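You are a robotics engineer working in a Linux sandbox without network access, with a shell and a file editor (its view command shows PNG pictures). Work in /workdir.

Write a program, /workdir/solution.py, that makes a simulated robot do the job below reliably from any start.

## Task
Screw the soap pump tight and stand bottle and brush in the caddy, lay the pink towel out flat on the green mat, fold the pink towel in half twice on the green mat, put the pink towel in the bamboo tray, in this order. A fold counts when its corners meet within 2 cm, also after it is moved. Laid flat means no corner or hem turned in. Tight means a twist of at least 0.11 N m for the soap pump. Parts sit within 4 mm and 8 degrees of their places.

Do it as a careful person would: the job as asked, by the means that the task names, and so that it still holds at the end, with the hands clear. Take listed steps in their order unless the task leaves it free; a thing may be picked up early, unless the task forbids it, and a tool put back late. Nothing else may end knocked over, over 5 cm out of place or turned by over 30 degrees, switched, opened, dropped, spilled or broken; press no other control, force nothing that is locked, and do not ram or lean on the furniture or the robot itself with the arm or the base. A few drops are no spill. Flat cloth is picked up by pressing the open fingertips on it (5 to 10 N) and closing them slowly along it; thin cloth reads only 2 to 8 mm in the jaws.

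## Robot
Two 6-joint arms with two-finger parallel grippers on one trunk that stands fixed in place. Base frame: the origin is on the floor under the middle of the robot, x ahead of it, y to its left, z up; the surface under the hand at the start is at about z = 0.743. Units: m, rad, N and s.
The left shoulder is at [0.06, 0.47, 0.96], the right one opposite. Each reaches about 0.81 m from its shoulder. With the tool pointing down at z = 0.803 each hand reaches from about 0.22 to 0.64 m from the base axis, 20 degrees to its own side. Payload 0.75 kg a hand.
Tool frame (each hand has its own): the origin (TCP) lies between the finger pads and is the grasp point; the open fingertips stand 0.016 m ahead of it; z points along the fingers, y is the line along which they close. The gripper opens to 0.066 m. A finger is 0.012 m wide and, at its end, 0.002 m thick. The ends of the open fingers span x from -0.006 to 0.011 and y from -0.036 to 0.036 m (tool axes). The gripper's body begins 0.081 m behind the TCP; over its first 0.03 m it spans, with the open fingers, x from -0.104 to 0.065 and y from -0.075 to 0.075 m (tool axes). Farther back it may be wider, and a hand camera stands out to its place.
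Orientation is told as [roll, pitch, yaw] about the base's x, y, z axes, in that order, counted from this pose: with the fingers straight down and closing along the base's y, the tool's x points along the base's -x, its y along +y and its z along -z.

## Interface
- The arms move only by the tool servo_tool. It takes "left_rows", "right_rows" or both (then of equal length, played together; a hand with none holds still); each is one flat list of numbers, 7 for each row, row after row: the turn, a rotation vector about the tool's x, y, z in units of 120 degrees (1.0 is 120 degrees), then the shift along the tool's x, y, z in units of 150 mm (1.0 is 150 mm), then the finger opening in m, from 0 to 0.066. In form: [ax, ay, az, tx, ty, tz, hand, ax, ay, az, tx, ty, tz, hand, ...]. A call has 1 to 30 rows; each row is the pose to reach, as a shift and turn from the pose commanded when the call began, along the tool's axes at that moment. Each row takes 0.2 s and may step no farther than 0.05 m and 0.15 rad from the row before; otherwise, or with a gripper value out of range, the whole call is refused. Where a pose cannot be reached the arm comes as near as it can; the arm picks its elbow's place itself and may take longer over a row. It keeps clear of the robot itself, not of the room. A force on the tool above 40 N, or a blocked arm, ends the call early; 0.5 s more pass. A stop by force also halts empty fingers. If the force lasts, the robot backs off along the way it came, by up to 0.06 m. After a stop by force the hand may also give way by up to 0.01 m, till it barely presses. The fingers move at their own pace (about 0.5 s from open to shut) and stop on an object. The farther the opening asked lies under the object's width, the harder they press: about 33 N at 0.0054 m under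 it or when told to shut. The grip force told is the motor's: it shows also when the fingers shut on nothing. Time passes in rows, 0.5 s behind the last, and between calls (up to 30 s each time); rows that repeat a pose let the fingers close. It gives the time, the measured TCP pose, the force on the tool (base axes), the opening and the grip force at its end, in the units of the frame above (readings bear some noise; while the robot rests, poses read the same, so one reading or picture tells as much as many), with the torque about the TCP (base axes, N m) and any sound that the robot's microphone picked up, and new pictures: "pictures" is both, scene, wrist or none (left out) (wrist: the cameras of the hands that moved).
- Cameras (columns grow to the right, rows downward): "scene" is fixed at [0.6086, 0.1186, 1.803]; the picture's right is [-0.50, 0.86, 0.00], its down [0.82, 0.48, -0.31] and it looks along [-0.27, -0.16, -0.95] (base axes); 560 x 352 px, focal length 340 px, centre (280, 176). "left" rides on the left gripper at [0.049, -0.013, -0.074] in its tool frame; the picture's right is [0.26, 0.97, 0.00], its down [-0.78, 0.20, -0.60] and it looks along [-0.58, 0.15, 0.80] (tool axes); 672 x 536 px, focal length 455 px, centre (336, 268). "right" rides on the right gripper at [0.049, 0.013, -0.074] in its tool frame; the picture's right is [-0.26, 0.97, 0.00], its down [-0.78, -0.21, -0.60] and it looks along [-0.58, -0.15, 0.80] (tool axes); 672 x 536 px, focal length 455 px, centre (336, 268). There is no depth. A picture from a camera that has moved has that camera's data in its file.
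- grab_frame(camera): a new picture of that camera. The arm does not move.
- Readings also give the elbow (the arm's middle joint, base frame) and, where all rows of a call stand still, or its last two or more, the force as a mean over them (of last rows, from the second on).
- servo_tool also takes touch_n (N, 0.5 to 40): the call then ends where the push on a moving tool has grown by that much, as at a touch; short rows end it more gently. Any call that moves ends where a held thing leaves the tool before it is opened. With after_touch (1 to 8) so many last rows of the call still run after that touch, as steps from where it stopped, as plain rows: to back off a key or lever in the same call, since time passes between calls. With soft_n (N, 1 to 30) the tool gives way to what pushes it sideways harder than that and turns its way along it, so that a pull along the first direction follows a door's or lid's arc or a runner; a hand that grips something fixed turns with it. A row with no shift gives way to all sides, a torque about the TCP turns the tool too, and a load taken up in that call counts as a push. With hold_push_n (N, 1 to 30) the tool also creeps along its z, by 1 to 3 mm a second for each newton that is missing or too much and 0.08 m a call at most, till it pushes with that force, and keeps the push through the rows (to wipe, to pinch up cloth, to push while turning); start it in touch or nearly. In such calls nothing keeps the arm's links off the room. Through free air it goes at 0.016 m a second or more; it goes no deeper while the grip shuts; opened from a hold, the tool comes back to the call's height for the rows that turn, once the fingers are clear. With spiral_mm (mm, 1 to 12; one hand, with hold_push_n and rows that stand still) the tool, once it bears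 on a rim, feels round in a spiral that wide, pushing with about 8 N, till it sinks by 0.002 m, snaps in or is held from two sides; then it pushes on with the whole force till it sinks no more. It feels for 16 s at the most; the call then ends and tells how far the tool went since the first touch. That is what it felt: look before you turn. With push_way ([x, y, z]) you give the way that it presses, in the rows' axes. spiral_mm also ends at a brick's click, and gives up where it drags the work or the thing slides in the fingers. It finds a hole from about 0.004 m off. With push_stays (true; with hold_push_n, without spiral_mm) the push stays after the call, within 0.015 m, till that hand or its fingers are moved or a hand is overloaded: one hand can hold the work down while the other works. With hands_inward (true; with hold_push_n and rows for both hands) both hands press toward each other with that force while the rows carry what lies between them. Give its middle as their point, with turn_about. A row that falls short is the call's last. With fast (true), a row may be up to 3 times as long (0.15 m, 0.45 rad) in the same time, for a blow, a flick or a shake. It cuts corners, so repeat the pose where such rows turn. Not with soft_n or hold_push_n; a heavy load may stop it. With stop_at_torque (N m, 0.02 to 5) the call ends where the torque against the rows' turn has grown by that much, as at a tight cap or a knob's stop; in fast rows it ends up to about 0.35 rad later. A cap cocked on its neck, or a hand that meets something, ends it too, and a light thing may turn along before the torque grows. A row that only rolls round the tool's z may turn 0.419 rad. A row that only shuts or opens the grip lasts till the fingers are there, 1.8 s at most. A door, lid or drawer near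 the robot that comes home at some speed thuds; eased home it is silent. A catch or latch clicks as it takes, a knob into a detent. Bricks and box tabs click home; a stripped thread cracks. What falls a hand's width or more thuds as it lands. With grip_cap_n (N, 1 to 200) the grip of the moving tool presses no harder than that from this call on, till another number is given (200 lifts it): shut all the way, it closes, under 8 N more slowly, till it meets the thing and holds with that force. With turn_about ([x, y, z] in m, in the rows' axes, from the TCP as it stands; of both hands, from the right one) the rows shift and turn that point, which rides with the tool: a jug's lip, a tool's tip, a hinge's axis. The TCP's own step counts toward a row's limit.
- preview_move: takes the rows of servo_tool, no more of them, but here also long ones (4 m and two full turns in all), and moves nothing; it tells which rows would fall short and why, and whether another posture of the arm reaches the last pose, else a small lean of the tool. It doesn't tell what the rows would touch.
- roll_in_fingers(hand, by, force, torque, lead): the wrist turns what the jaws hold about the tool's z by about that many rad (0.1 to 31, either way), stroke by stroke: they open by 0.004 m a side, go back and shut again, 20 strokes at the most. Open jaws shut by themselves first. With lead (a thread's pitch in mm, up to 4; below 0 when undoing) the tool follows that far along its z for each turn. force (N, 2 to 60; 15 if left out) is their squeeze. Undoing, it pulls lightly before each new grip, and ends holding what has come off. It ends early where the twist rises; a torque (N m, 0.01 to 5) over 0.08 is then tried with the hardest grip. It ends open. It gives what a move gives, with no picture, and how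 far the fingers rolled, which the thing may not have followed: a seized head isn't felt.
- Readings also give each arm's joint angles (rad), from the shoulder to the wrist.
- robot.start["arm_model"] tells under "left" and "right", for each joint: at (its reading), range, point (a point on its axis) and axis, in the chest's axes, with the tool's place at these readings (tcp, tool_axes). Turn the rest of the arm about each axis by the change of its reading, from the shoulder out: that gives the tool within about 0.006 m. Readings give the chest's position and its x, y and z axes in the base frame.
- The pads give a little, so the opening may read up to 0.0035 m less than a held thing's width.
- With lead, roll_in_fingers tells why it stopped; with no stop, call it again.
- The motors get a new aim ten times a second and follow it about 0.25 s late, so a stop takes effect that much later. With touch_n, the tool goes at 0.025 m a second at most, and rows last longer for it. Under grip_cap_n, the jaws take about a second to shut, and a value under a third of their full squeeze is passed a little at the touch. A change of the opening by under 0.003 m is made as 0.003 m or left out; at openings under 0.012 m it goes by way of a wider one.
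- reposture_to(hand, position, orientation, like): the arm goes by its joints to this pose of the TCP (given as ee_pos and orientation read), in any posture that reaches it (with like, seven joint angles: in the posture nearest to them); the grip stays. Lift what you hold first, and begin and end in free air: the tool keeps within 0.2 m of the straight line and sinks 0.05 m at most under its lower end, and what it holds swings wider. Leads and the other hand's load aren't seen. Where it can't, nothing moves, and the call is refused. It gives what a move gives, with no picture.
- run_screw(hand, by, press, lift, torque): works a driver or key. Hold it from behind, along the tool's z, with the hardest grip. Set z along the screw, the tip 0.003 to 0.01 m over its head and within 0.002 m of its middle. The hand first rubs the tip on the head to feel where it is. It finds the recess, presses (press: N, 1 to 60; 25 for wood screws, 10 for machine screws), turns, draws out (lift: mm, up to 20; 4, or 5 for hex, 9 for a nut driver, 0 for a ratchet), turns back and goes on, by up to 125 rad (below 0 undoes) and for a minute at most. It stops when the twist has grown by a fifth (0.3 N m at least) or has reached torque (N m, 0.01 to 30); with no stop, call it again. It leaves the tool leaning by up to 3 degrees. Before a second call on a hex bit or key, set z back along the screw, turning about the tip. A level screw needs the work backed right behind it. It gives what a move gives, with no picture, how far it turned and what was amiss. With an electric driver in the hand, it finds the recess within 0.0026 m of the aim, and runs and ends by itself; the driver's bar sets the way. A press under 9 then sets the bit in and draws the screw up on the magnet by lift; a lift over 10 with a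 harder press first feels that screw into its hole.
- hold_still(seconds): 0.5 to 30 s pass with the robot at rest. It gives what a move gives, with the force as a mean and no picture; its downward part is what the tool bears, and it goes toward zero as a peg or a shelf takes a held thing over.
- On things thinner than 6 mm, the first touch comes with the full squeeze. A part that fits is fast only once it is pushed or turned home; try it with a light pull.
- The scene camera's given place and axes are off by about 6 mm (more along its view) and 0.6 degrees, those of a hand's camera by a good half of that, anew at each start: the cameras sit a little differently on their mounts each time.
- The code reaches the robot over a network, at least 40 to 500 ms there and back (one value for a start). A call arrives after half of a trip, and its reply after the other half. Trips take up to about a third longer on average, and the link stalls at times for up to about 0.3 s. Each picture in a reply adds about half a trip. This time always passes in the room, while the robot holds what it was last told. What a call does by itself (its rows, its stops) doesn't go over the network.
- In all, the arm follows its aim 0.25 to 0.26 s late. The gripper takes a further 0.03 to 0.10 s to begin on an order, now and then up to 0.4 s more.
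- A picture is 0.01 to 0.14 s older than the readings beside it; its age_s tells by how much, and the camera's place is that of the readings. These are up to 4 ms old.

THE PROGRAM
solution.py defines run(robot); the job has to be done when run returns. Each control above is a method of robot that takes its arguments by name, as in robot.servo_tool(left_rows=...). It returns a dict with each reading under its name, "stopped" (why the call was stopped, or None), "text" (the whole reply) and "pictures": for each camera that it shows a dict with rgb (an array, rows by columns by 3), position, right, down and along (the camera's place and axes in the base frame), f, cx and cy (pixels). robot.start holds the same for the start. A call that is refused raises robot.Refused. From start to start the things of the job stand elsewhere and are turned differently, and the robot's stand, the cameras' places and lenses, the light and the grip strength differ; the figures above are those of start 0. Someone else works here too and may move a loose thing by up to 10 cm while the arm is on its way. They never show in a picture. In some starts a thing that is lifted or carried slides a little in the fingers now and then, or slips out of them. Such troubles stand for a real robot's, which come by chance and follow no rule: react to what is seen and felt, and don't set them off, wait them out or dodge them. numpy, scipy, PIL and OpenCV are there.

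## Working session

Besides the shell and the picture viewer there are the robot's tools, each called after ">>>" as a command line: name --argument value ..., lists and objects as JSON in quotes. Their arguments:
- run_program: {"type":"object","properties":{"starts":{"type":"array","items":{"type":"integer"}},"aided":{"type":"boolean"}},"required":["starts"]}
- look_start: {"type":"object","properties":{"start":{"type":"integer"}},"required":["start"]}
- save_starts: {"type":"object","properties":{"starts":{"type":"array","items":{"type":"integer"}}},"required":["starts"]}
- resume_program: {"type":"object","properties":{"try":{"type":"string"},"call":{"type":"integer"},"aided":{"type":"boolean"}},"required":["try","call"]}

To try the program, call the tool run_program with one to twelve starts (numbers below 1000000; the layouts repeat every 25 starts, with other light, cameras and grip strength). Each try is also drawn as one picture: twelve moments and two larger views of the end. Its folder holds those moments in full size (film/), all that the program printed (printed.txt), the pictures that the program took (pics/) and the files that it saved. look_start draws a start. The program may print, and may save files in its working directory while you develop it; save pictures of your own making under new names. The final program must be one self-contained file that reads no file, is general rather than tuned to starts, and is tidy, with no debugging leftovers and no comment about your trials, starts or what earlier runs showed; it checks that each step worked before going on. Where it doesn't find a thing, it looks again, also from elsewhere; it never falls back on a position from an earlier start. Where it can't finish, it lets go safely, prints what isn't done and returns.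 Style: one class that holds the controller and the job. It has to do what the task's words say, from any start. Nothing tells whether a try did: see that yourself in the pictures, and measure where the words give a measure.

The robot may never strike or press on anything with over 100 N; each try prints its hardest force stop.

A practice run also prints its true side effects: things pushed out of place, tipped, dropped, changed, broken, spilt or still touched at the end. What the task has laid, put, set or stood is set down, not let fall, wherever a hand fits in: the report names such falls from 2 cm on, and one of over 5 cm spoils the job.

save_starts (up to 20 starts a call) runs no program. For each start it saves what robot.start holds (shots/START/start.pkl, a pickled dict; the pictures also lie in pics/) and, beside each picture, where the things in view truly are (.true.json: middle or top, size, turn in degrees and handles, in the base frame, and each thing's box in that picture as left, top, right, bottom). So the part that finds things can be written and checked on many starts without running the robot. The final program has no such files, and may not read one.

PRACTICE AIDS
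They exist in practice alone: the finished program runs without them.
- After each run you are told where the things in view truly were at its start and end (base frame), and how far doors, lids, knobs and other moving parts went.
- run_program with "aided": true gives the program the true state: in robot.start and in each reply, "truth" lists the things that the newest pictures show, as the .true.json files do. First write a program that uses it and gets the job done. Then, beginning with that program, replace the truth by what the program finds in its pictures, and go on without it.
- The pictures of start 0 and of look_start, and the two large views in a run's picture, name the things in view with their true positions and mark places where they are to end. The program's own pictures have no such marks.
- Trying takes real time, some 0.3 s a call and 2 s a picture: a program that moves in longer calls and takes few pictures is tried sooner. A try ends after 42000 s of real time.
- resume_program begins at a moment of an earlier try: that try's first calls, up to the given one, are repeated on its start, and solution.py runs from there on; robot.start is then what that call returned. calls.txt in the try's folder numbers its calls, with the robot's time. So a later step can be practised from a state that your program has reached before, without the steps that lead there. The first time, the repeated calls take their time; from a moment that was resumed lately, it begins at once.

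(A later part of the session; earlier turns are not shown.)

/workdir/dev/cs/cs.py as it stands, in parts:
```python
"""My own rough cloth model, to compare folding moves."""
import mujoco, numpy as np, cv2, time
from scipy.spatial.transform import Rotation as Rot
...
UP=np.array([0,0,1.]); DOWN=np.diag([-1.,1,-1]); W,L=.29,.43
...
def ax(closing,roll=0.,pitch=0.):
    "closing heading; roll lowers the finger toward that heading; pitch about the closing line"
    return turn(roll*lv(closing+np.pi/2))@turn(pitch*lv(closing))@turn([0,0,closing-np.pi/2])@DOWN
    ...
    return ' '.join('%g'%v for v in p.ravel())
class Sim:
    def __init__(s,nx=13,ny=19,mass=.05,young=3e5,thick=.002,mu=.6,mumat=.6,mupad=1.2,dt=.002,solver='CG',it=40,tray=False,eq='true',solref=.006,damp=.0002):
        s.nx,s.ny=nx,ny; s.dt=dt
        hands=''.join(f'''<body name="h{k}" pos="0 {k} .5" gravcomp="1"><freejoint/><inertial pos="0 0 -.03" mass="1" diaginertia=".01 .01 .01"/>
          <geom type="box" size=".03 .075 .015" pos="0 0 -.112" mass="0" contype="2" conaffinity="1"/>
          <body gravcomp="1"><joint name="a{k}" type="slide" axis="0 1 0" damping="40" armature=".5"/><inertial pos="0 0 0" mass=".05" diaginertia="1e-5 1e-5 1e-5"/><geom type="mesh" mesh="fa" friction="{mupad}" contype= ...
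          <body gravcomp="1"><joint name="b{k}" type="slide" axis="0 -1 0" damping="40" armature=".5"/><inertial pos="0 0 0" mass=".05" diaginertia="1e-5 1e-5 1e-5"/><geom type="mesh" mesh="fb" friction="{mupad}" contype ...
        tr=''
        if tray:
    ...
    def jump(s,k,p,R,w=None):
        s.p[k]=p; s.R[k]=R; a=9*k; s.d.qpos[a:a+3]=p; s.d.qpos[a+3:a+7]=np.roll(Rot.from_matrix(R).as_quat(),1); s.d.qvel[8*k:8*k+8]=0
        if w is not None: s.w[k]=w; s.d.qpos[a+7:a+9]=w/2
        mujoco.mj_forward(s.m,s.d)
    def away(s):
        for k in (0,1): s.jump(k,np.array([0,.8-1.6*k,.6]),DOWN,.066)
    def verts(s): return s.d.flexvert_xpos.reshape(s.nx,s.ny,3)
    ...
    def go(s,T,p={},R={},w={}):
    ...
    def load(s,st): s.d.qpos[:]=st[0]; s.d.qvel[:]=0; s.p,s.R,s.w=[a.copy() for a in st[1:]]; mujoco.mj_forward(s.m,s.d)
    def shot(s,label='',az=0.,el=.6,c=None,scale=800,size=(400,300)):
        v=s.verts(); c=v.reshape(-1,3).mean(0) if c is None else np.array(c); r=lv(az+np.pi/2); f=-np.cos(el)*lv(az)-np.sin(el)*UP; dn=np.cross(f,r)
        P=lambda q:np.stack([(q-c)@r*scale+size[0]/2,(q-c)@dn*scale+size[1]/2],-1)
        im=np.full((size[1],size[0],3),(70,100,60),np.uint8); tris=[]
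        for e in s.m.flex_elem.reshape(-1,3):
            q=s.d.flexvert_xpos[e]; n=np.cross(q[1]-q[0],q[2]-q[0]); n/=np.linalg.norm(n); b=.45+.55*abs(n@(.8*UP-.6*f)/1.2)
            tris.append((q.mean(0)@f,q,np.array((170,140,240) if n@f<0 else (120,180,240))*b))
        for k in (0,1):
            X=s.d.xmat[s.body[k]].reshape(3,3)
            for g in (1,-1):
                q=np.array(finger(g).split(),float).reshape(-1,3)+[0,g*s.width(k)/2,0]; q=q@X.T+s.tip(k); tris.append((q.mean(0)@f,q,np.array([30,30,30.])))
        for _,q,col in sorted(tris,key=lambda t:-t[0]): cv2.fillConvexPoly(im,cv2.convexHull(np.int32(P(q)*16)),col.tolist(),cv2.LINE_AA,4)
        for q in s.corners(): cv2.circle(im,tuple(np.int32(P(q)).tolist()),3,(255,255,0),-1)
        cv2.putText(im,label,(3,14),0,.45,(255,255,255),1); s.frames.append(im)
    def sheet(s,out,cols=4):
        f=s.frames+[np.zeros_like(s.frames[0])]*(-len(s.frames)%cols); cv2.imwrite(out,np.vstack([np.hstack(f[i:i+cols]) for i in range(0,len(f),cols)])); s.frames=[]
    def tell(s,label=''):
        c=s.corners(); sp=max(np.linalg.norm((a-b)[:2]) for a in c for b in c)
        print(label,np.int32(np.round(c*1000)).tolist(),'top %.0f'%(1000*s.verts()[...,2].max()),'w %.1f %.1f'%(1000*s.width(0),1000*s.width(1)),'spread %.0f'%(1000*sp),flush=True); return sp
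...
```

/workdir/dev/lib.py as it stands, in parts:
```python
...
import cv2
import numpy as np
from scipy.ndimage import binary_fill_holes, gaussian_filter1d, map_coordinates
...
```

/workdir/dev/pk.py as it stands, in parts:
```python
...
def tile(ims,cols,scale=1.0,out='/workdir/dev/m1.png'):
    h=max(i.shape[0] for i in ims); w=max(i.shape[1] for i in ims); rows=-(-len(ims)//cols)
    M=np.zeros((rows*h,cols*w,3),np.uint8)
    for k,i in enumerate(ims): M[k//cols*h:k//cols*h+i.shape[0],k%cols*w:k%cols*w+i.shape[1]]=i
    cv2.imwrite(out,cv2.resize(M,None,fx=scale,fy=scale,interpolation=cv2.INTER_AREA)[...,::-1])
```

View /workdir/dev/m1.png

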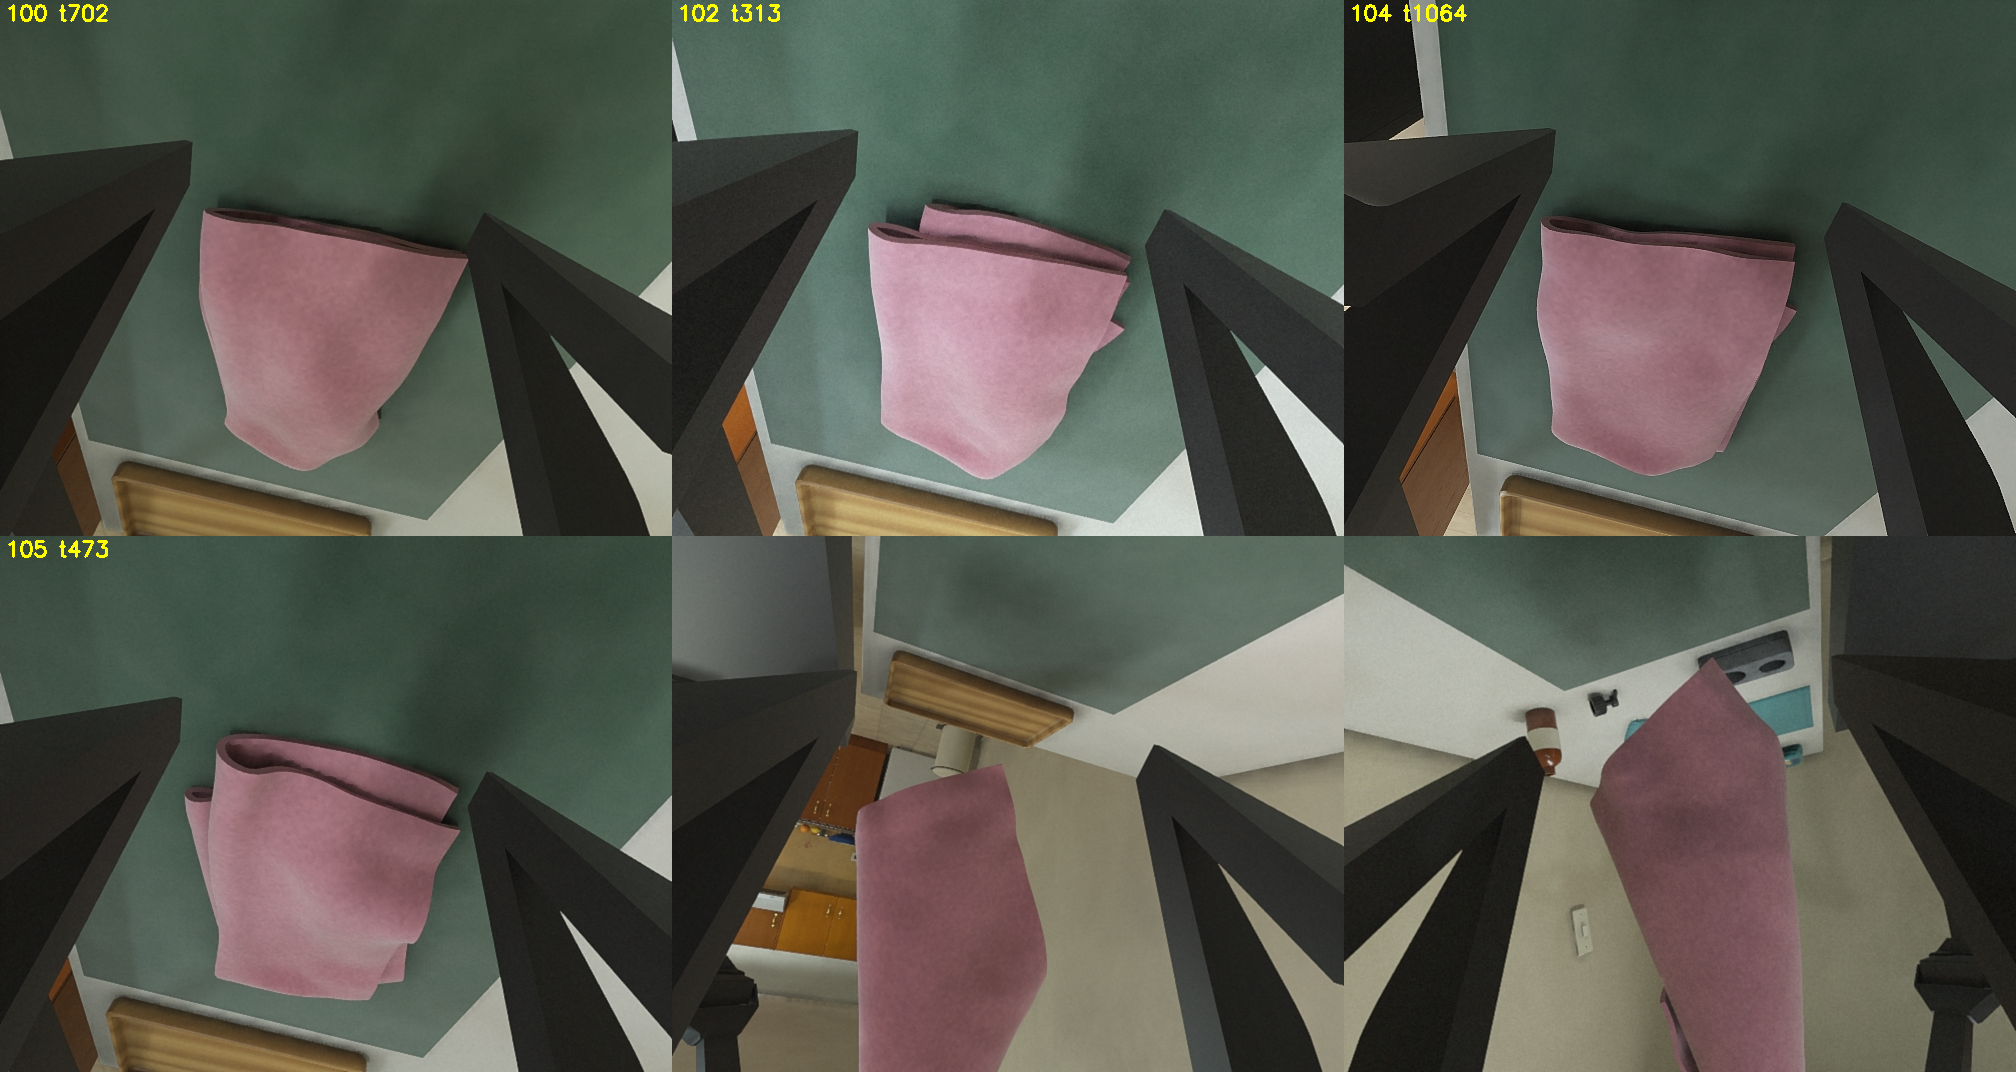

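```bash
cd /workdir/dev/cs && cat > mv.py <<'E'
from cs import *
def pinch(s,g,span=.054,top=.006,T=1.,press=.005,lift=.03):
    "g: hand -> (open middle, meeting point, axes)"
    for k,(a,b,R) in g.items(): s.jump(k,a+(top+.025)*UP,R,span)
    s.go(.35,{k:a+(top-press)*UP for k,(a,b,R) in g.items()}); s.go(.15)
    s.go(T,{k:b+(top-press)*UP for k,(a,b,R) in g.items()},w={k:0 for k in g}); s.go(.15)
    s.go(.3,{k:s.p[k]+lift*UP for k in g})
def edge(e,out,span=.054,roll=.1,gap=.006,pitch=0):
    R=ax(np.arctan2(out[1],out[0]),roll,pitch); a=R[:,1]*np.sign(R[:,1]@out); o=np.r_[e[:2],0]+gap*out
    m=o-span*a; m[2]=-.002
    return o-span/2*a-.006*UP,m,R
def release(s,ways,opening=.03):
    s.go(.5,{k:s.p[k]+opening/2*s.R[k][:,1]*[1,1,0]*np.sign(s.R[k][:,1]@w) for k,w in ways.items()},w={k:opening for k in ways})
    s.go(.4,{k:s.p[k]+.08*UP for k in ways}); s.away(); s.go(.3)
def V(*a): return np.array(a,float)
E
cat > t1.py <<'E'
from mv import *
import sys
kw=eval(sys.argv[1]); s=Sim(**kw); t=time.time(); print(kw)
pinch(s,{0:(V(0,.197,0),V(0,.197,0),ax(0)),1:(V(0,-.197,0),V(0,-.197,0),ax(0))}); s.tell('pinch'); s.shot(str(kw),-1.2)
s.go(1.,{0:V(.1,.197,.185),1:V(.1,-.197,.185)}); s.go(.3); s.tell('hang'); s.shot('hang',-1.2)
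s.go(.3,{0:V(.08,.197,.134),1:V(.08,-.197,.134)}); s.go(1.,{0:V(-.03,.197,.04),1:V(-.03,-.197,.04)}); s.go(.3,{0:V(-.06,.197,.02),1:V(-.06,-.197,.02)}); s.tell('laid')
release(s,{0:V(-1,0,0),1:V(-1,0,0)}); s.tell('fold1'); s.shot('fold1',-1.2); v=s.verts(); print('width',v[:,1,0].max()-v[:,1,0].min(),v[:,9,0].max()-v[:,9,0].min())
c=v.reshape(-1,3).mean(0)*[1,1,0]
pinch(s,{1:(c,c,ax(np.pi/2))},.066,.012); s.tell('pinch2'); s.shot('p2',-.5)
s.go(1.,{1:c+[0,.13,.245]}); s.go(.3); s.tell('hang'); s.shot('hang',-.5); s.shot('hang',-1.57)
s.go(.3,{1:c+[0,.11,.197]}); s.go(1.4,{1:c+[0,-.06,.052]}); s.go(.3,{1:c+[0,-.09,.032]}); release(s,{1:V(0,-1,0)},.04); s.tell('fold2'); s.shot('fold2',1.57); s.shot('fold2',0,1.5)
print(time.time()-t); s.sheet(sys.argv[2])
E
export OMP_NUM_THREADS=1; (python3 t1.py "dict(young=1e5)" a.png > a.txt 2>&1 &  python3 t1.py "dict(young=1e6)" b.png > b.txt 2>&1; wait); cat a.txt b.txt; python3 -c "
import cv2,numpy as np; cv2.imwrite('m.png',np.vstack([cv2.imread(f) for f in ('a.png','b.png')]))"
```

```text
{'young': 100000.0}
pinch [[-146, -215, 3], [144, -215, 3], [144, 215, 3], [-146, 215, 3]] top 3 w -4.0 -4.0 spread 518
hang [[-146, -215, 3], [144, -215, 3], [143, 215, 2], [-147, 215, 3]] top 4 w -4.0 -4.0 spread 518
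laid [[-147, -215, 1], [143, -215, 3], [142, 214, 3], [-147, 214, 3]] top 3 w -4.0 -4.0 spread 518
fold1 [[-148, -216, 2], [142, -215, 3], [142, 215, 3], [-148, 214, 3]] top 3 w 66.0 66.0 spread 518
width 0.2899380682631361 0.2899471842713029
pinch2 [[-148, -216, 3], [142, -215, 3], [140, 215, 3], [-149, 214, 3]] top 3 w 66.0 -4.0 spread 518
hang [[-149, -216, 2], [141, -215, 3], [140, 215, 3], [-150, 214, 3]] top 3 w 66.0 -4.0 spread 518
fold2 [[-150, -216, 2], [140, -215, 3], [138, 215, 3], [-152, 214, 3]] top 3 w 66.0 66.0 spread 518
11.87766695022583
{'young': 1000000.0}
pinch [[-145, -215, 3], [145, -215, 3], [144, 215, 3], [-146, 215, 3]] top 3 w -4.0 -4.0 spread 519
hang [[-145, -215, 3], [145, -215, 2], [144, 215, 3], [-146, 215, 3]] top 3 w -4.0 -4.0 spread 519
laid [[-146, -215, 1], [144, -215, 3], [144, 215, 3], [-146, 215, 3]] top 3 w -4.0 -4.0 spread 519
fold1 [[-146, -215, 2], [144, -215, 2], [143, 215, 2], [-147, 215, 3]] top 3 w 66.0 66.0 spread 519
width 0.29008668431575113 0.2900631675861378
pinch2 [[-147, -215, 2], [144, -215, 3], [143, 215, 3], [-147, 215, 3]] top 3 w 66.0 -4.0 spread 519
hang [[-147, -215, 2], [143, -215, 3], [143, 215, 3], [-147, 215, 3]] top 3 w 66.0 -4.0 spread 519
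fold2 [[-148, -215, 1], [142, -215, 3], [142, 215, 2], [-148, 215, 3]] top 3 w 66.0 66.0 spread 519
11.360182523727417
```

View /workdir/dev/cs/m.png

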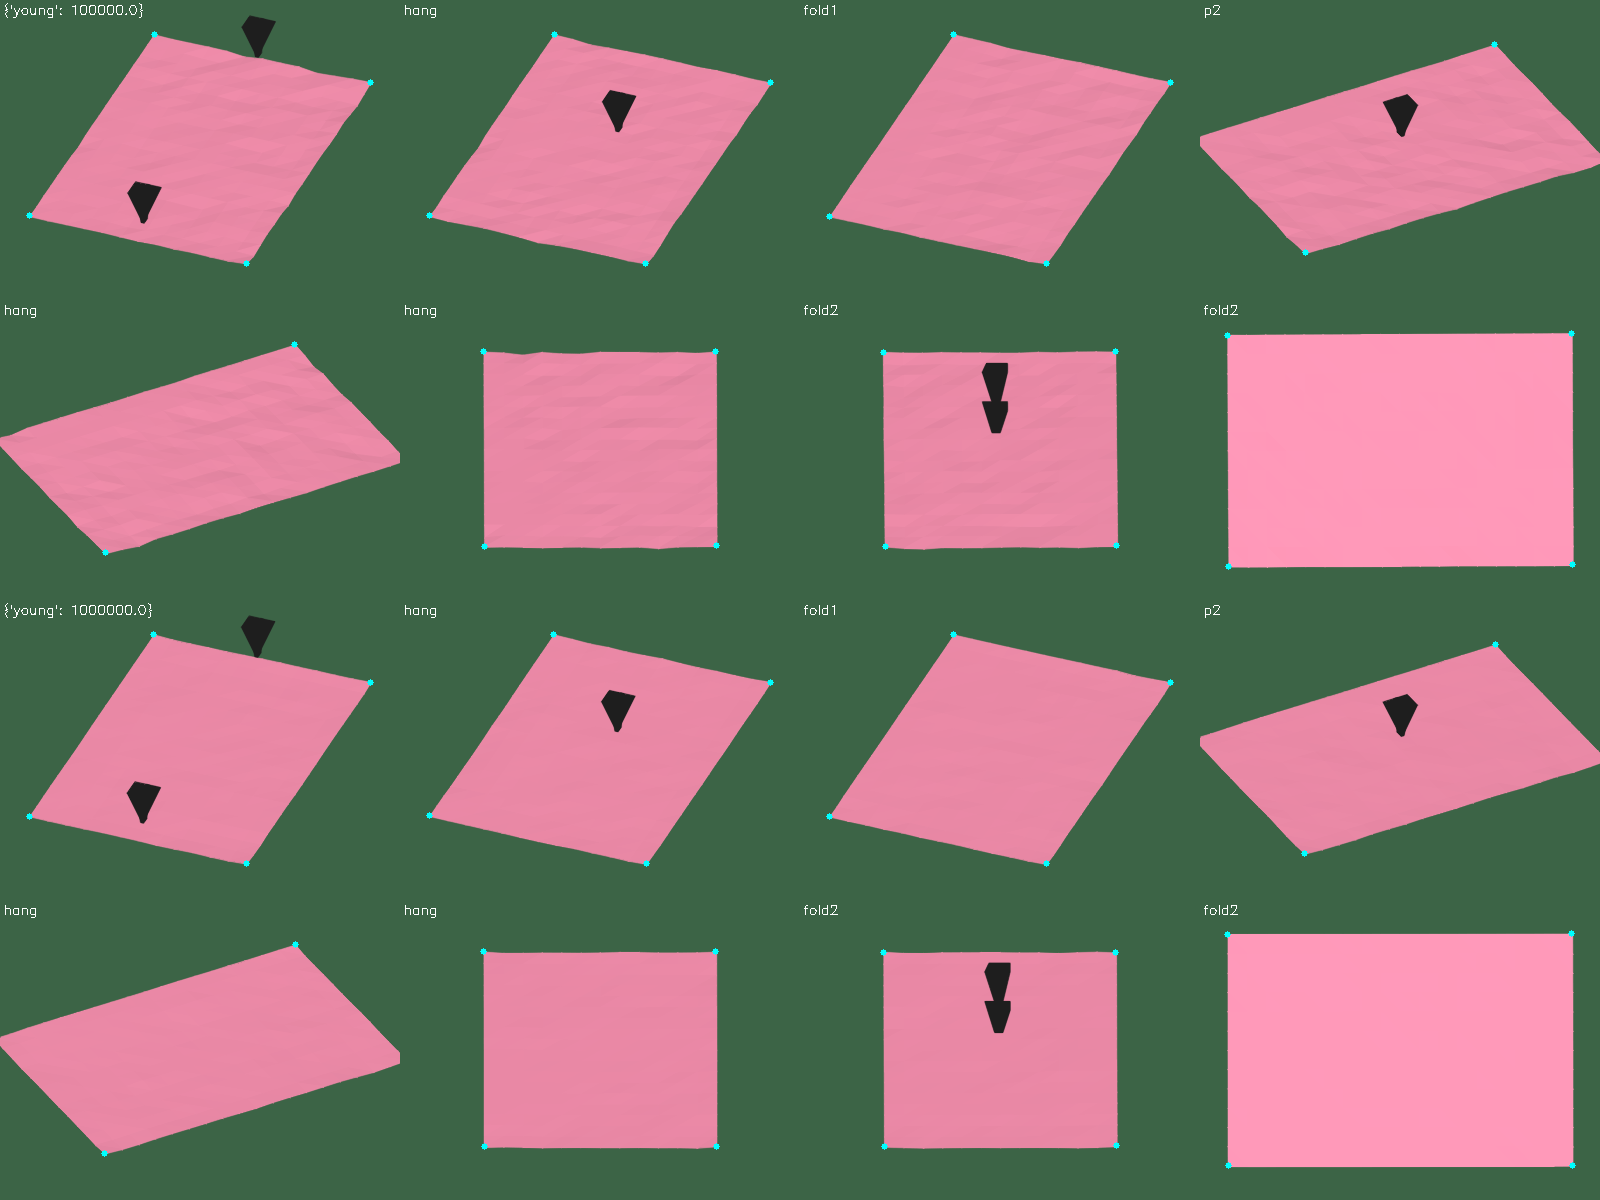

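```bash
cd /workdir/dev/cs && cp cs.py cs_mj.py && python3 - <<'E'
src=open('cs.py').read()
head=src[:src.index('class Sim:')].replace('import mujoco, numpy','import numpy')+'''import scipy.sparse as sp
from scipy.spatial import cKDTree
RAD=.003
def nrm(a): return np.sqrt(np.einsum('ij,ij->i',a,a))
def dot(a,b): return np.einsum('ij,ij->i',a,b)
def boxd(q):
    o=np.maximum(q,0); d=nrm(o); i=q.argmax(1); inside=d==0
    g=o/(d[:,None]+1e-12); g[inside,i[inside]]=1
    return np.where(inside,q.max(1),d),g
def fsdf(l):
    z=np.clip(-l[:,2],0,.06); hx=.005+.23*z; hy=.001+.19*z
    c=np.c_[l[:,0],l[:,1]-hy,l[:,2]+.045]; d,g=boxd(np.abs(c)-np.c_[hx,hy,np.full(len(l),.045)]); g=g*np.sign(c)
    g[:,2]+=.23*np.abs(g[:,0])+.38*np.maximum(g[:,1],0); return d,g/nrm(g)[:,None]
class Sim:
    def __init__(s,nx=15,ny=21,mass=.05,lg=.022,ks=700,ksh=8,mu=.5,mumat=.6,mupad=1.3,tray=None,dt=2e-4,air=2.5,seed=0):
        s.nx,s.ny,s.dt,s.mu,s.mumat,s.mupad,s.air=nx,ny,dt,mu,mumat,mupad,air; N=s.N=nx*ny; I=np.arange(N).reshape(nx,ny); s.m=mass/N
        s.rest=np.stack(np.meshgrid(np.linspace(-W/2,W/2,nx),np.linspace(-L/2,L/2,ny),RAD,indexing='ij'),-1)[:,:,0]
        s.x=s.rest.reshape(-1,3).copy(); s.v=np.zeros((N,3)); h=s.h=W/(nx-1); s.rng=np.random.default_rng(seed)
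        def M(idx,w): idx=np.stack([a.ravel() for a in idx],1); return sp.csr_matrix((np.tile(w,len(idx)),idx.ravel(),np.arange(0,idx.size+1,idx.shape[1])),shape=(len(idx),N))
        a=sp.vstack([M((I[1:],I[:-1]),[1.,-1]),M((I[:,1:],I[:,:-1]),[1.,-1])]); b=sp.vstack([M((I[1:,1:],I[:-1,:-1]),[1.,-1]),M((I[1:,:-1],I[:-1,1:]),[1.,-1])])
        s.E=sp.vstack([a,b]).tocsr(); s.Et=s.E.T.tocsr(); s.k=np.r_[np.full(a.shape[0],ks),np.full(b.shape[0],ksh)]; s.l0=nrm(s.E@s.x)
        B=mass*9.8/(W*L)*lg**3; D=sp.vstack([M((I[2:],I[1:-1],I[:-2]),[1.,-2,1]),M((I[:,2:],I[:,1:-1],I[:,:-2]),[1.,-2,1]),2**.5*M((I[1:,1:],I[:-1,:-1],I[1:,:-1],I[:-1,1:]),[1.,1,-1,-1])])
        s.K=(B/h**2*(D.T@D)).tocsr(); s.quad=np.stack([I[:-1,:-1].ravel(),I[1:,:-1].ravel(),I[:-1,1:].ravel(),I[1:,1:].ravel()],1); Q=len(s.quad)
        s.tri=np.vstack([s.quad[:,[0,1,3]],s.quad[:,[0,3,2]]]); s.uv=s.rest.reshape(-1,3)[:,:2]
        u,v=[t.ravel() for t in np.meshgrid(np.linspace(0,1,7),np.linspace(0,1,7))]; s.sub=np.c_[(1-u)*(1-v),u*(1-v),(1-u)*v,u*v]; s.part=[np.where(((u>=.5) if i else (u<=.5))&((v>=.5) if j else (v<=.5)))[0] for i in (0,1) for j in (0,1)]
        s.pi=np.vstack([np.tile(np.arange(N)[:,None],4),s.quad]); s.pw=np.full((N+Q,4),.25); s.puv=s.uv[s.pi].mean(1); s.quv=s.uv[s.quad].mean(1)
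        s.boxes=[] if tray is None else [(np.array([tray[0]+x,tray[1]+y,z]),np.array([a,b,c])) for a,b,c,x,y,z in((.145,.105,.01,0,0,-.007),(.145,.0035,.02,0,.1015,-.001),(.145,.0035,.02,0,-.1015,-.001),(.0035,.105,.02,.1415,0,-.001),(.0035,.105,.02,-.1415,0,-.001))]
        s.T=np.zeros((N+2*(N+Q)+9*4*Q,3)); s.p=np.array([[0,.8,.6],[0,-.8,.6]]); s.R=np.array([DOWN,DOWN]); s.w=np.array([.066,.066]); s.at=s.p.copy(); s.wa=s.w.copy(); s.frames=[]; s.F=np.zeros((2,2,3)); s.vel=np.zeros((2,3)); s.wv=np.zeros(2); s.om=np.zeros((2,3))
    def jump(s,k,p,R,w=None):
        s.p[k]=p; s.at[k]=p; s.R[k]=R
        if w is not None: s.w[k]=s.wa[k]=w
    def away(s):
        for k in (0,1): s.jump(k,np.array([0,.8-1.6*k,.6]),DOWN,.066)
    def verts(s): return s.x.reshape(s.nx,s.ny,3)
    def setverts(s,v): s.x=v.reshape(-1,3).copy(); s.v*=0; s.T*=0
    def corners(s): v=s.verts(); return np.array([v[0,0],v[-1,0],v[-1,-1],v[0,-1]])
    def tip(s,k): return s.at[k].copy()
    def width(s,k): return s.wa[k]
    def detect(s):
        x,N=s.x,s.N; Q=len(s.quad); C=[]; Z=lambda n:np.zeros((n,3))
        def add(idx,w,n,gap,key,mu,kc,u=None,owner=-1):
            m=len(gap); pad=8-idx.shape[1]; C.append((np.c_[idx,np.zeros((m,pad),int)],np.c_[w,np.zeros((m,pad))],n,gap,key,np.full(m,mu),np.full(m,kc),Z(m) if u is None else u,np.full(m,owner)))
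        i=np.where(x[:,2]<RAD+.003)[0]; add(i[:,None],np.ones((len(i),1)),Z(len(i))+UP,x[i,2]-RAD,i,s.mumat,1500.)
        X=x[s.quad]; cen=X.mean(1); P=np.vstack([x,cen])
        pr=cKDTree(P).sparse_distance_matrix(cKDTree(cen),s.h*.85,output_type='ndarray'); a,b=pr['i'],pr['j']; far=np.abs(s.puv[a]-s.quv[b]).max(1)>s.h*1.2; a,b=a[far],b[far]
        if len(a):
            e1=(X[:,1]+X[:,3]-X[:,0]-X[:,2])[b]/2; e2=(X[:,2]+X[:,3]-X[:,0]-X[:,1])[b]/2; d=P[a]-cen[b]; g11,g22,g12=dot(e1,e1),dot(e2,e2),dot(e1,e2); r1,r2=dot(d,e1),dot(d,e2); det=g11*g22-g12**2
            u=np.clip((r1*g22-r2*g12)/det,-.5,.5); v=np.clip((r2-u*g12)/g22,-.5,.5)+.5; u=u+.5; w=np.c_[(1-u)*(1-v),u*(1-v),(1-u)*v,u*v]
            d=P[a]-np.einsum('ij,ijk->ik',w,X[b]); dist=nrm(d); ok=dist<2*RAD+.003; a,b,w,d,dist=a[ok],b[ok],w[ok],d[ok],dist[ok]
            V=s.verts(); nv=np.cross(np.gradient(V,axis=0),np.gradient(V,axis=1)).reshape(-1,3)[s.pi[a]].mean(1)
            key=N+2*a+(dot(nv,d)>0); o=np.lexsort((dist,key)); o=o[np.r_[True,np.diff(key[o])>0]] if len(o) else o
            add(np.c_[s.pi[a[o]],s.quad[b[o]]],np.c_[s.pw[a[o]],-w[o]],d[o]/dist[o,None],dist[o]-2*RAD,key[o],s.mu,500.)
        def body(slot,near,f,mu,kc,owner=-1):
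            q=np.where(near)[0]
            if not len(q): return
            pts=np.einsum('sj,qjk->qsk',s.sub,X[q]); d,g,u=f(pts.reshape(-1,3)); d=d.reshape(len(q),-1); g=g.reshape(len(q),-1,3); u=u.reshape(len(q),-1,3); r=np.arange(len(q))
            for j,part in enumerate(s.part):
                best=part[d[:,part].argmin(1)]; ok=d[r,best]<RAD+.002
                add(s.quad[q[ok]],s.sub[best[ok]],g[r,best][ok],d[r,best][ok]-RAD,N+2*(N+Q)+(slot*4+j)*Q+q[ok],mu,kc,u[r,best][ok],owner)
        for k in (0,1):
            if np.abs(s.at[k,1])>.75: continue
            for j,g in enumerate((1,-1)):
                R=s.R[k]*[1,g,1]; o=s.at[k]+R[:,1]*s.wa[k]/2
                def f(p): d,n=fsdf((p-o)@R); return d,n@R.T,s.vel[k]+R[:,1]*s.wv[k]/2+np.cross(s.om[k],p-s.at[k])
                body(2*k+j,fsdf((cen-o)@R)[0]<s.h*.95,f,s.mupad,500.,2*k+j)
        for j,(c,hs) in enumerate(s.boxes):
            def f(p): d,g=boxd(np.abs(p-c)-hs); return d,g*np.sign(p-c),0*p
            body(4+j,f(cen)[0]<(s.h*.9 if j else .008),f,s.mumat,200.)
        return [np.concatenate(c) for c in zip(*C)]
    def go(s,T,p={},R={},w={}):
        sub=15; H=sub*s.dt; n=max(1,int(T/H)); p0,R0,w0=s.p.copy(),s.R.copy(),s.w.copy(); dt=s.dt
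        dp=np.zeros((2,3)); dr=np.zeros((2,3)); dw=np.zeros(2)
        for k in p: dp[k]=p[k]-p0[k]
        for k in R: dr[k]=Rot.from_matrix(R[k]@R0[k].T).as_rotvec()
        for k in w: dw[k]=w[k]-w0[k]
        s.om=dr/(n*H); G=np.array([0,0,-9.8*s.m])
        for i in range(n):
            u=(i+1)/n; s.p=p0+u*dp; s.w=w0+u*dw
            for k in (0,1):
                s.vel[k]=(s.p[k]+s.F[k].sum(0)/900-s.at[k])/.06
                low=s.at[k,2]-abs(s.R[k][2,1])*s.wa[k]/2-.005*abs(s.R[k][2,0]); s.vel[k,2]=max(s.vel[k,2],-low/H)
                sq=(s.F[k,0]-s.F[k,1])@s.R[k][:,1]/2; s.wv[k]=np.clip(max((s.w[k]-s.wa[k])/.03,(sq-8)*.006),-.15,.15)
            idx,wt,nn,gap,key,mu,kc,uo,own=s.detect(); m=len(gap)
            J=sp.csr_matrix((wt.ravel(),idx.ravel(),np.arange(0,8*m+1,8)),shape=(m,s.N)); J.eliminate_zeros(); Jt=J.T.tocsr(); Tf=s.T[key]; kt=(.6*kc*dt)[:,None]; acc=np.zeros((m,3))
            for _ in range(sub):
                e=s.E@s.x; l=nrm(e); e/=l[:,None]; ev=s.E@s.v
                f=-(s.Et@(e*(s.k*(l-s.l0)+.05*dot(ev,e))[:,None]+.002*ev))-s.K@s.x+G
                rv=J@s.v-uo; vn=dot(rv,nn); gap=gap+dt*vn; fn=np.maximum(-kc*(gap+1.5e-4*vn*(gap<0)),0)
                Tf=Tf-kt*rv; Tf-=nn*dot(Tf,nn)[:,None]; Tf*=np.minimum(1,mu*fn/(nrm(Tf)+1e-12))[:,None]; fc=Tf+nn*fn[:,None]; acc+=fc
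                s.v=(s.v+dt/s.m*(f+Jt@fc))*(1-s.air*dt); s.x=s.x+dt*s.v
            s.T[:]=0; s.T[key]=Tf
            for j in range(4): s.F[j//2,j%2]=-acc[own==j].sum(0)/sub
            s.at+=H*s.vel; s.wa=np.maximum(s.wa+H*s.wv,0)
            for k in (0,1):
                if dr[k].any(): s.R[k]=cv2.Rodrigues(u*dr[k])[0]@R0[k]
    def save(s): return [a.copy() for a in (s.x,s.p,s.R,s.w,s.at,s.wa,s.T)]
    def load(s,st): s.x,s.p,s.R,s.w,s.at,s.wa,s.T=[a.copy() for a in st]; s.v*=0
'''
tail=src[src.index('    def shot('):].replace('s.m.flex_elem.reshape(-1,3)','s.tri').replace('s.d.flexvert_xpos[e]','s.x[e]').replace('s.d.xmat[s.body[k]].reshape(3,3)','s.R[k]')
open('cs.py','w').write(head+tail)
E
export OMP_NUM_THREADS=1; (python3 t1.py "dict(lg=.015)" a.png > a.txt 2>&1 &  python3 t1.py "dict(lg=.025)" b.png > b.txt 2>&1; wait); cat a.txt b.txt; python3 -c "
import cv2,numpy as np; cv2.imwrite('m.png',np.vstack([cv2.imread(f) for f in ('a.png','b.png')]))"
```

```text
{'lg': 0.015}
pinch [[-122, -215, 3], [122, -215, 3], [122, 215, 3], [-122, 215, 3]] top 44 w 4.1 4.1 spread 495
hang [[97, -251, 69], [143, -259, 77], [92, 150, 3], [30, 148, 3]] top 206 w 0.0 3.4 spread 422
laid [[15, -221, 3], [73, -271, 3], [93, 149, 3], [34, 151, 3]] top 70 w 0.0 0.0 spread 424
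fold1 [[15, -220, 3], [73, -271, 3], [93, 149, 3], [34, 151, 3]] top 70 w 66.0 66.0 spread 424
width 0.08553773431615175 0.12840405789776876
pinch2 [[13, -209, 3], [77, -267, 3], [92, 149, 3], [22, 139, 3]] top 73 w 66.0 6.5 spread 417
hang [[60, 83, 3], [156, -57, 3], [73, 195, 3], [8, 89, 3]] top 190 w 66.0 0.0 spread 266
fold2 [[60, 73, 3], [157, -57, 3], [97, 194, 3], [28, 85, 3]] top 102 w 66.0 66.0 spread 258
25.127421855926514
{'lg': 0.025}
pinch [[-122, -215, 3], [122, -215, 3], [122, 215, 3], [-122, 215, 3]] top 44 w 4.2 4.2 spread 494
hang [[94, -264, 73], [122, -264, 74], [97, 144, 3], [91, 153, 3]] top 206 w 0.0 3.4 spread 418
laid [[47, -276, 3], [77, -286, 3], [97, 143, 3], [92, 152, 3]] top 24 w 0.0 0.0 spread 439
fold1 [[47, -276, 3], [77, -286, 3], [97, 143, 3], [92, 152, 3]] top 24 w 66.0 66.0 spread 439
width 0.15199480583582084 0.14124884631584417
pinch2 [[23, -248, 3], [76, -286, 3], [95, 143, 3], [78, 128, 3]] top 54 w 66.0 6.5 spread 430
hang [[66, 18, 3], [166, -144, 3], [95, 137, 3], [64, 71, 3]] top 125 w 66.0 0.0 spread 290
fold2 [[66, 19, 3], [170, -146, 3], [95, 138, 3], [56, 74, 3]] top 104 w 66.0 66.0 spread 294
24.89089846611023
```

View /workdir/dev/cs/m.png

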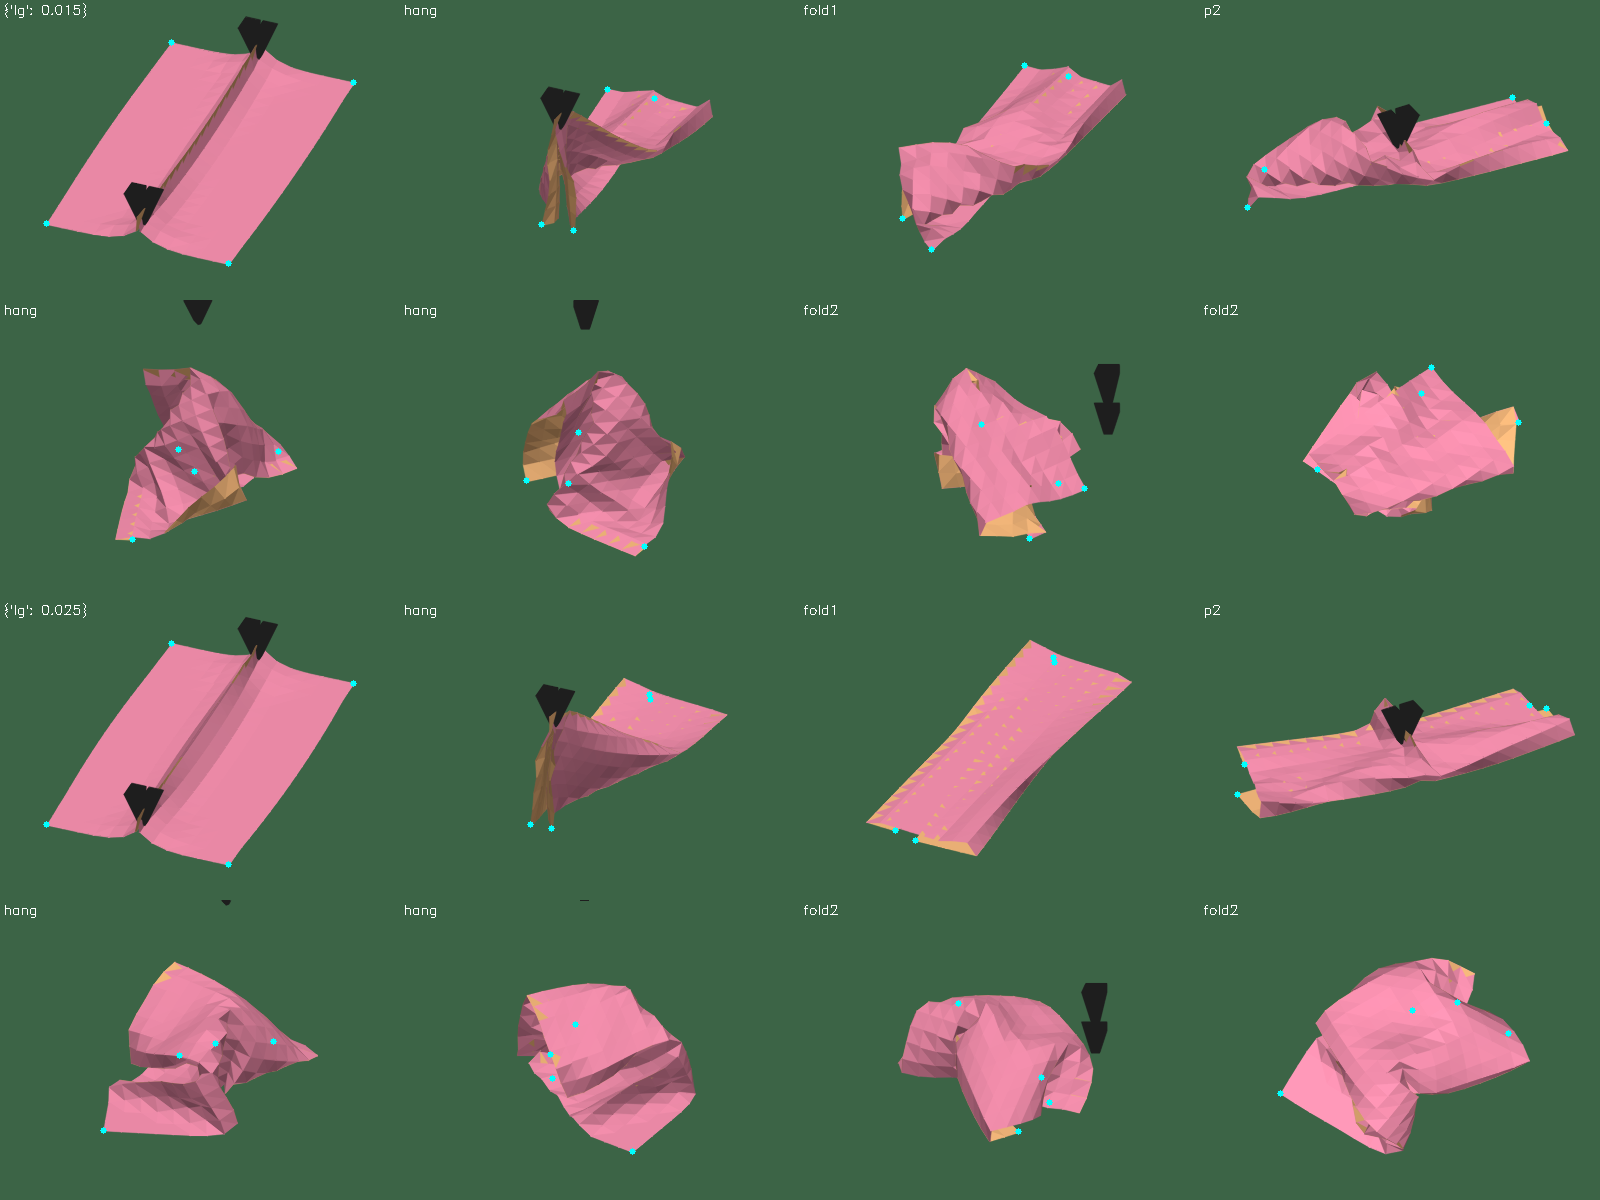

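```bash
cd /workdir/dev/cs && python3 - <<'E'
s=open('cs.py').read()
s=s.replace("(sq-8)*.006","(sq-3)*.012")
s=s.replace("    def detect(s):","""    def grab(s,k):
        idx,wt,nn,gap,key,mu,kc,uo,own=s.detect(); p=np.einsum('ij,ijk->ik',wt,s.x[idx]); ok=(own//2==k)&(gap<0)&(nrm(p-s.at[k])<.03); m=int(ok.sum())
        if m: s.held[k]=(sp.csr_matrix((wt[ok].ravel(),idx[ok].ravel(),np.arange(0,8*m+1,8)),shape=(m,s.N)),(p[ok]-s.at[k])@s.R[k])
    def detect(s):""")
s=s.replace("s.frames=[]; s.F=","s.frames=[]; s.held={}; s.F=")
s=s.replace("        for k in w: dw[k]=w[k]-w0[k]\n        s.om","        for k in w: dw[k]=w[k]-w0[k]; s.held.pop(k,0)\n        s.om")
s=s.replace("            for _ in range(sub):\n","            hold=[(A,A.T,s.at[k]+l@s.R[k].T,s.vel[k]) for k,(A,l) in s.held.items()]\n            for j in range(sub):\n")
s=s.replace("                rv=J@s.v-uo","                for A,At,to,ve in hold: f+=At@(100*(to+j*dt*ve-A@s.x))\n                rv=J@s.v-uo")
s=s.replace("s.at,s.wa,s.T)]","s.at,s.wa,s.T,s.held)]").replace("s.at,s.wa,s.T=[","s.at,s.wa,s.T,s.held=[")
open('cs.py','w').write(s)
s=open('mv.py').read()
s=s.replace("s.go(.15)\n    s.go(.3","s.go(.2)\n    for k in g: s.grab(k)\n    s.go(.3").replace("press=.005","press=.003")
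open('mv.py','w').write(s)
E
export OMP_NUM_THREADS=1; (python3 t1.py "dict(lg=.017,ksh=30)" a.png > a.txt 2>&1 &  python3 t1.py "dict(lg=.025,ksh=30)" b.png > b.txt 2>&1; wait); cat a.txt b.txt; python3 -c "
import cv2,numpy as np; cv2.imwrite('m.png',np.vstack([cv2.imread(f) for f in ('a.png','b.png')]))"
```

```text
{'lg': 0.017, 'ksh': 30}
pinch [[-124, -215, 3], [124, -215, 3], [124, 215, 3], [-124, 215, 3]] top 46 w 10.1 10.1 spread 497
hang [[88, -215, 82], [119, -215, 81], [119, 215, 82], [89, 215, 82]] top 210 w 6.6 6.3 spread 431
laid [[20, -216, 3], [68, -215, 3], [68, 215, 3], [21, 215, 3]] top 46 w 6.4 6.4 spread 433
fold1 [[20, -215, 3], [64, -215, 3], [64, 215, 3], [20, 215, 3]] top 28 w 66.0 66.0 spread 433
width 0.14741329458626934 0.14552472636383423
pinch2 [[22, -215, 3], [110, -168, 3], [109, 169, 3], [22, 215, 3]] top 67 w 66.0 23.8 spread 430
hang [[-53, 62, 23], [48, 77, 67], [73, 145, 75], [-45, 212, 21]] top 279 w 66.0 7.5 spread 163
fold2 [[-87, 18, 24], [-15, -42, 30], [139, 34, 3], [-135, 81, 3]] top 132 w 66.0 66.0 spread 278
28.210244178771973
{'lg': 0.025, 'ksh': 30}
pinch [[-125, -215, 3], [125, -215, 3], [125, 215, 3], [-125, 215, 3]] top 46 w 10.9 10.9 spread 497
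hang [[88, -215, 84], [119, -215, 83], [118, 215, 83], [88, 215, 84]] top 212 w 7.0 7.0 spread 431
laid [[19, -215, 3], [69, -215, 3], [70, 215, 3], [20, 215, 3]] top 46 w 6.9 6.8 spread 434
fold1 [[20, -215, 3], [62, -215, 3], [62, 215, 3], [20, 215, 3]] top 9 w 66.0 66.0 spread 432
width 0.16521316370751105 0.16492386466168674
pinch2 [[20, -215, 3], [94, -176, 3], [94, 176, 3], [20, 215, 3]] top 69 w 66.0 24.1 spread 430
hang [[-95, 33, 3], [-3, 81, 65], [47, 106, 71], [-89, 257, 10]] top 275 w 66.0 7.1 spread 225
fold2 [[-120, 70, 3], [-50, 26, 8], [107, 66, 3], [-107, 162, 3]] top 67 w 66.0 66.0 spread 234
27.41729998588562
```

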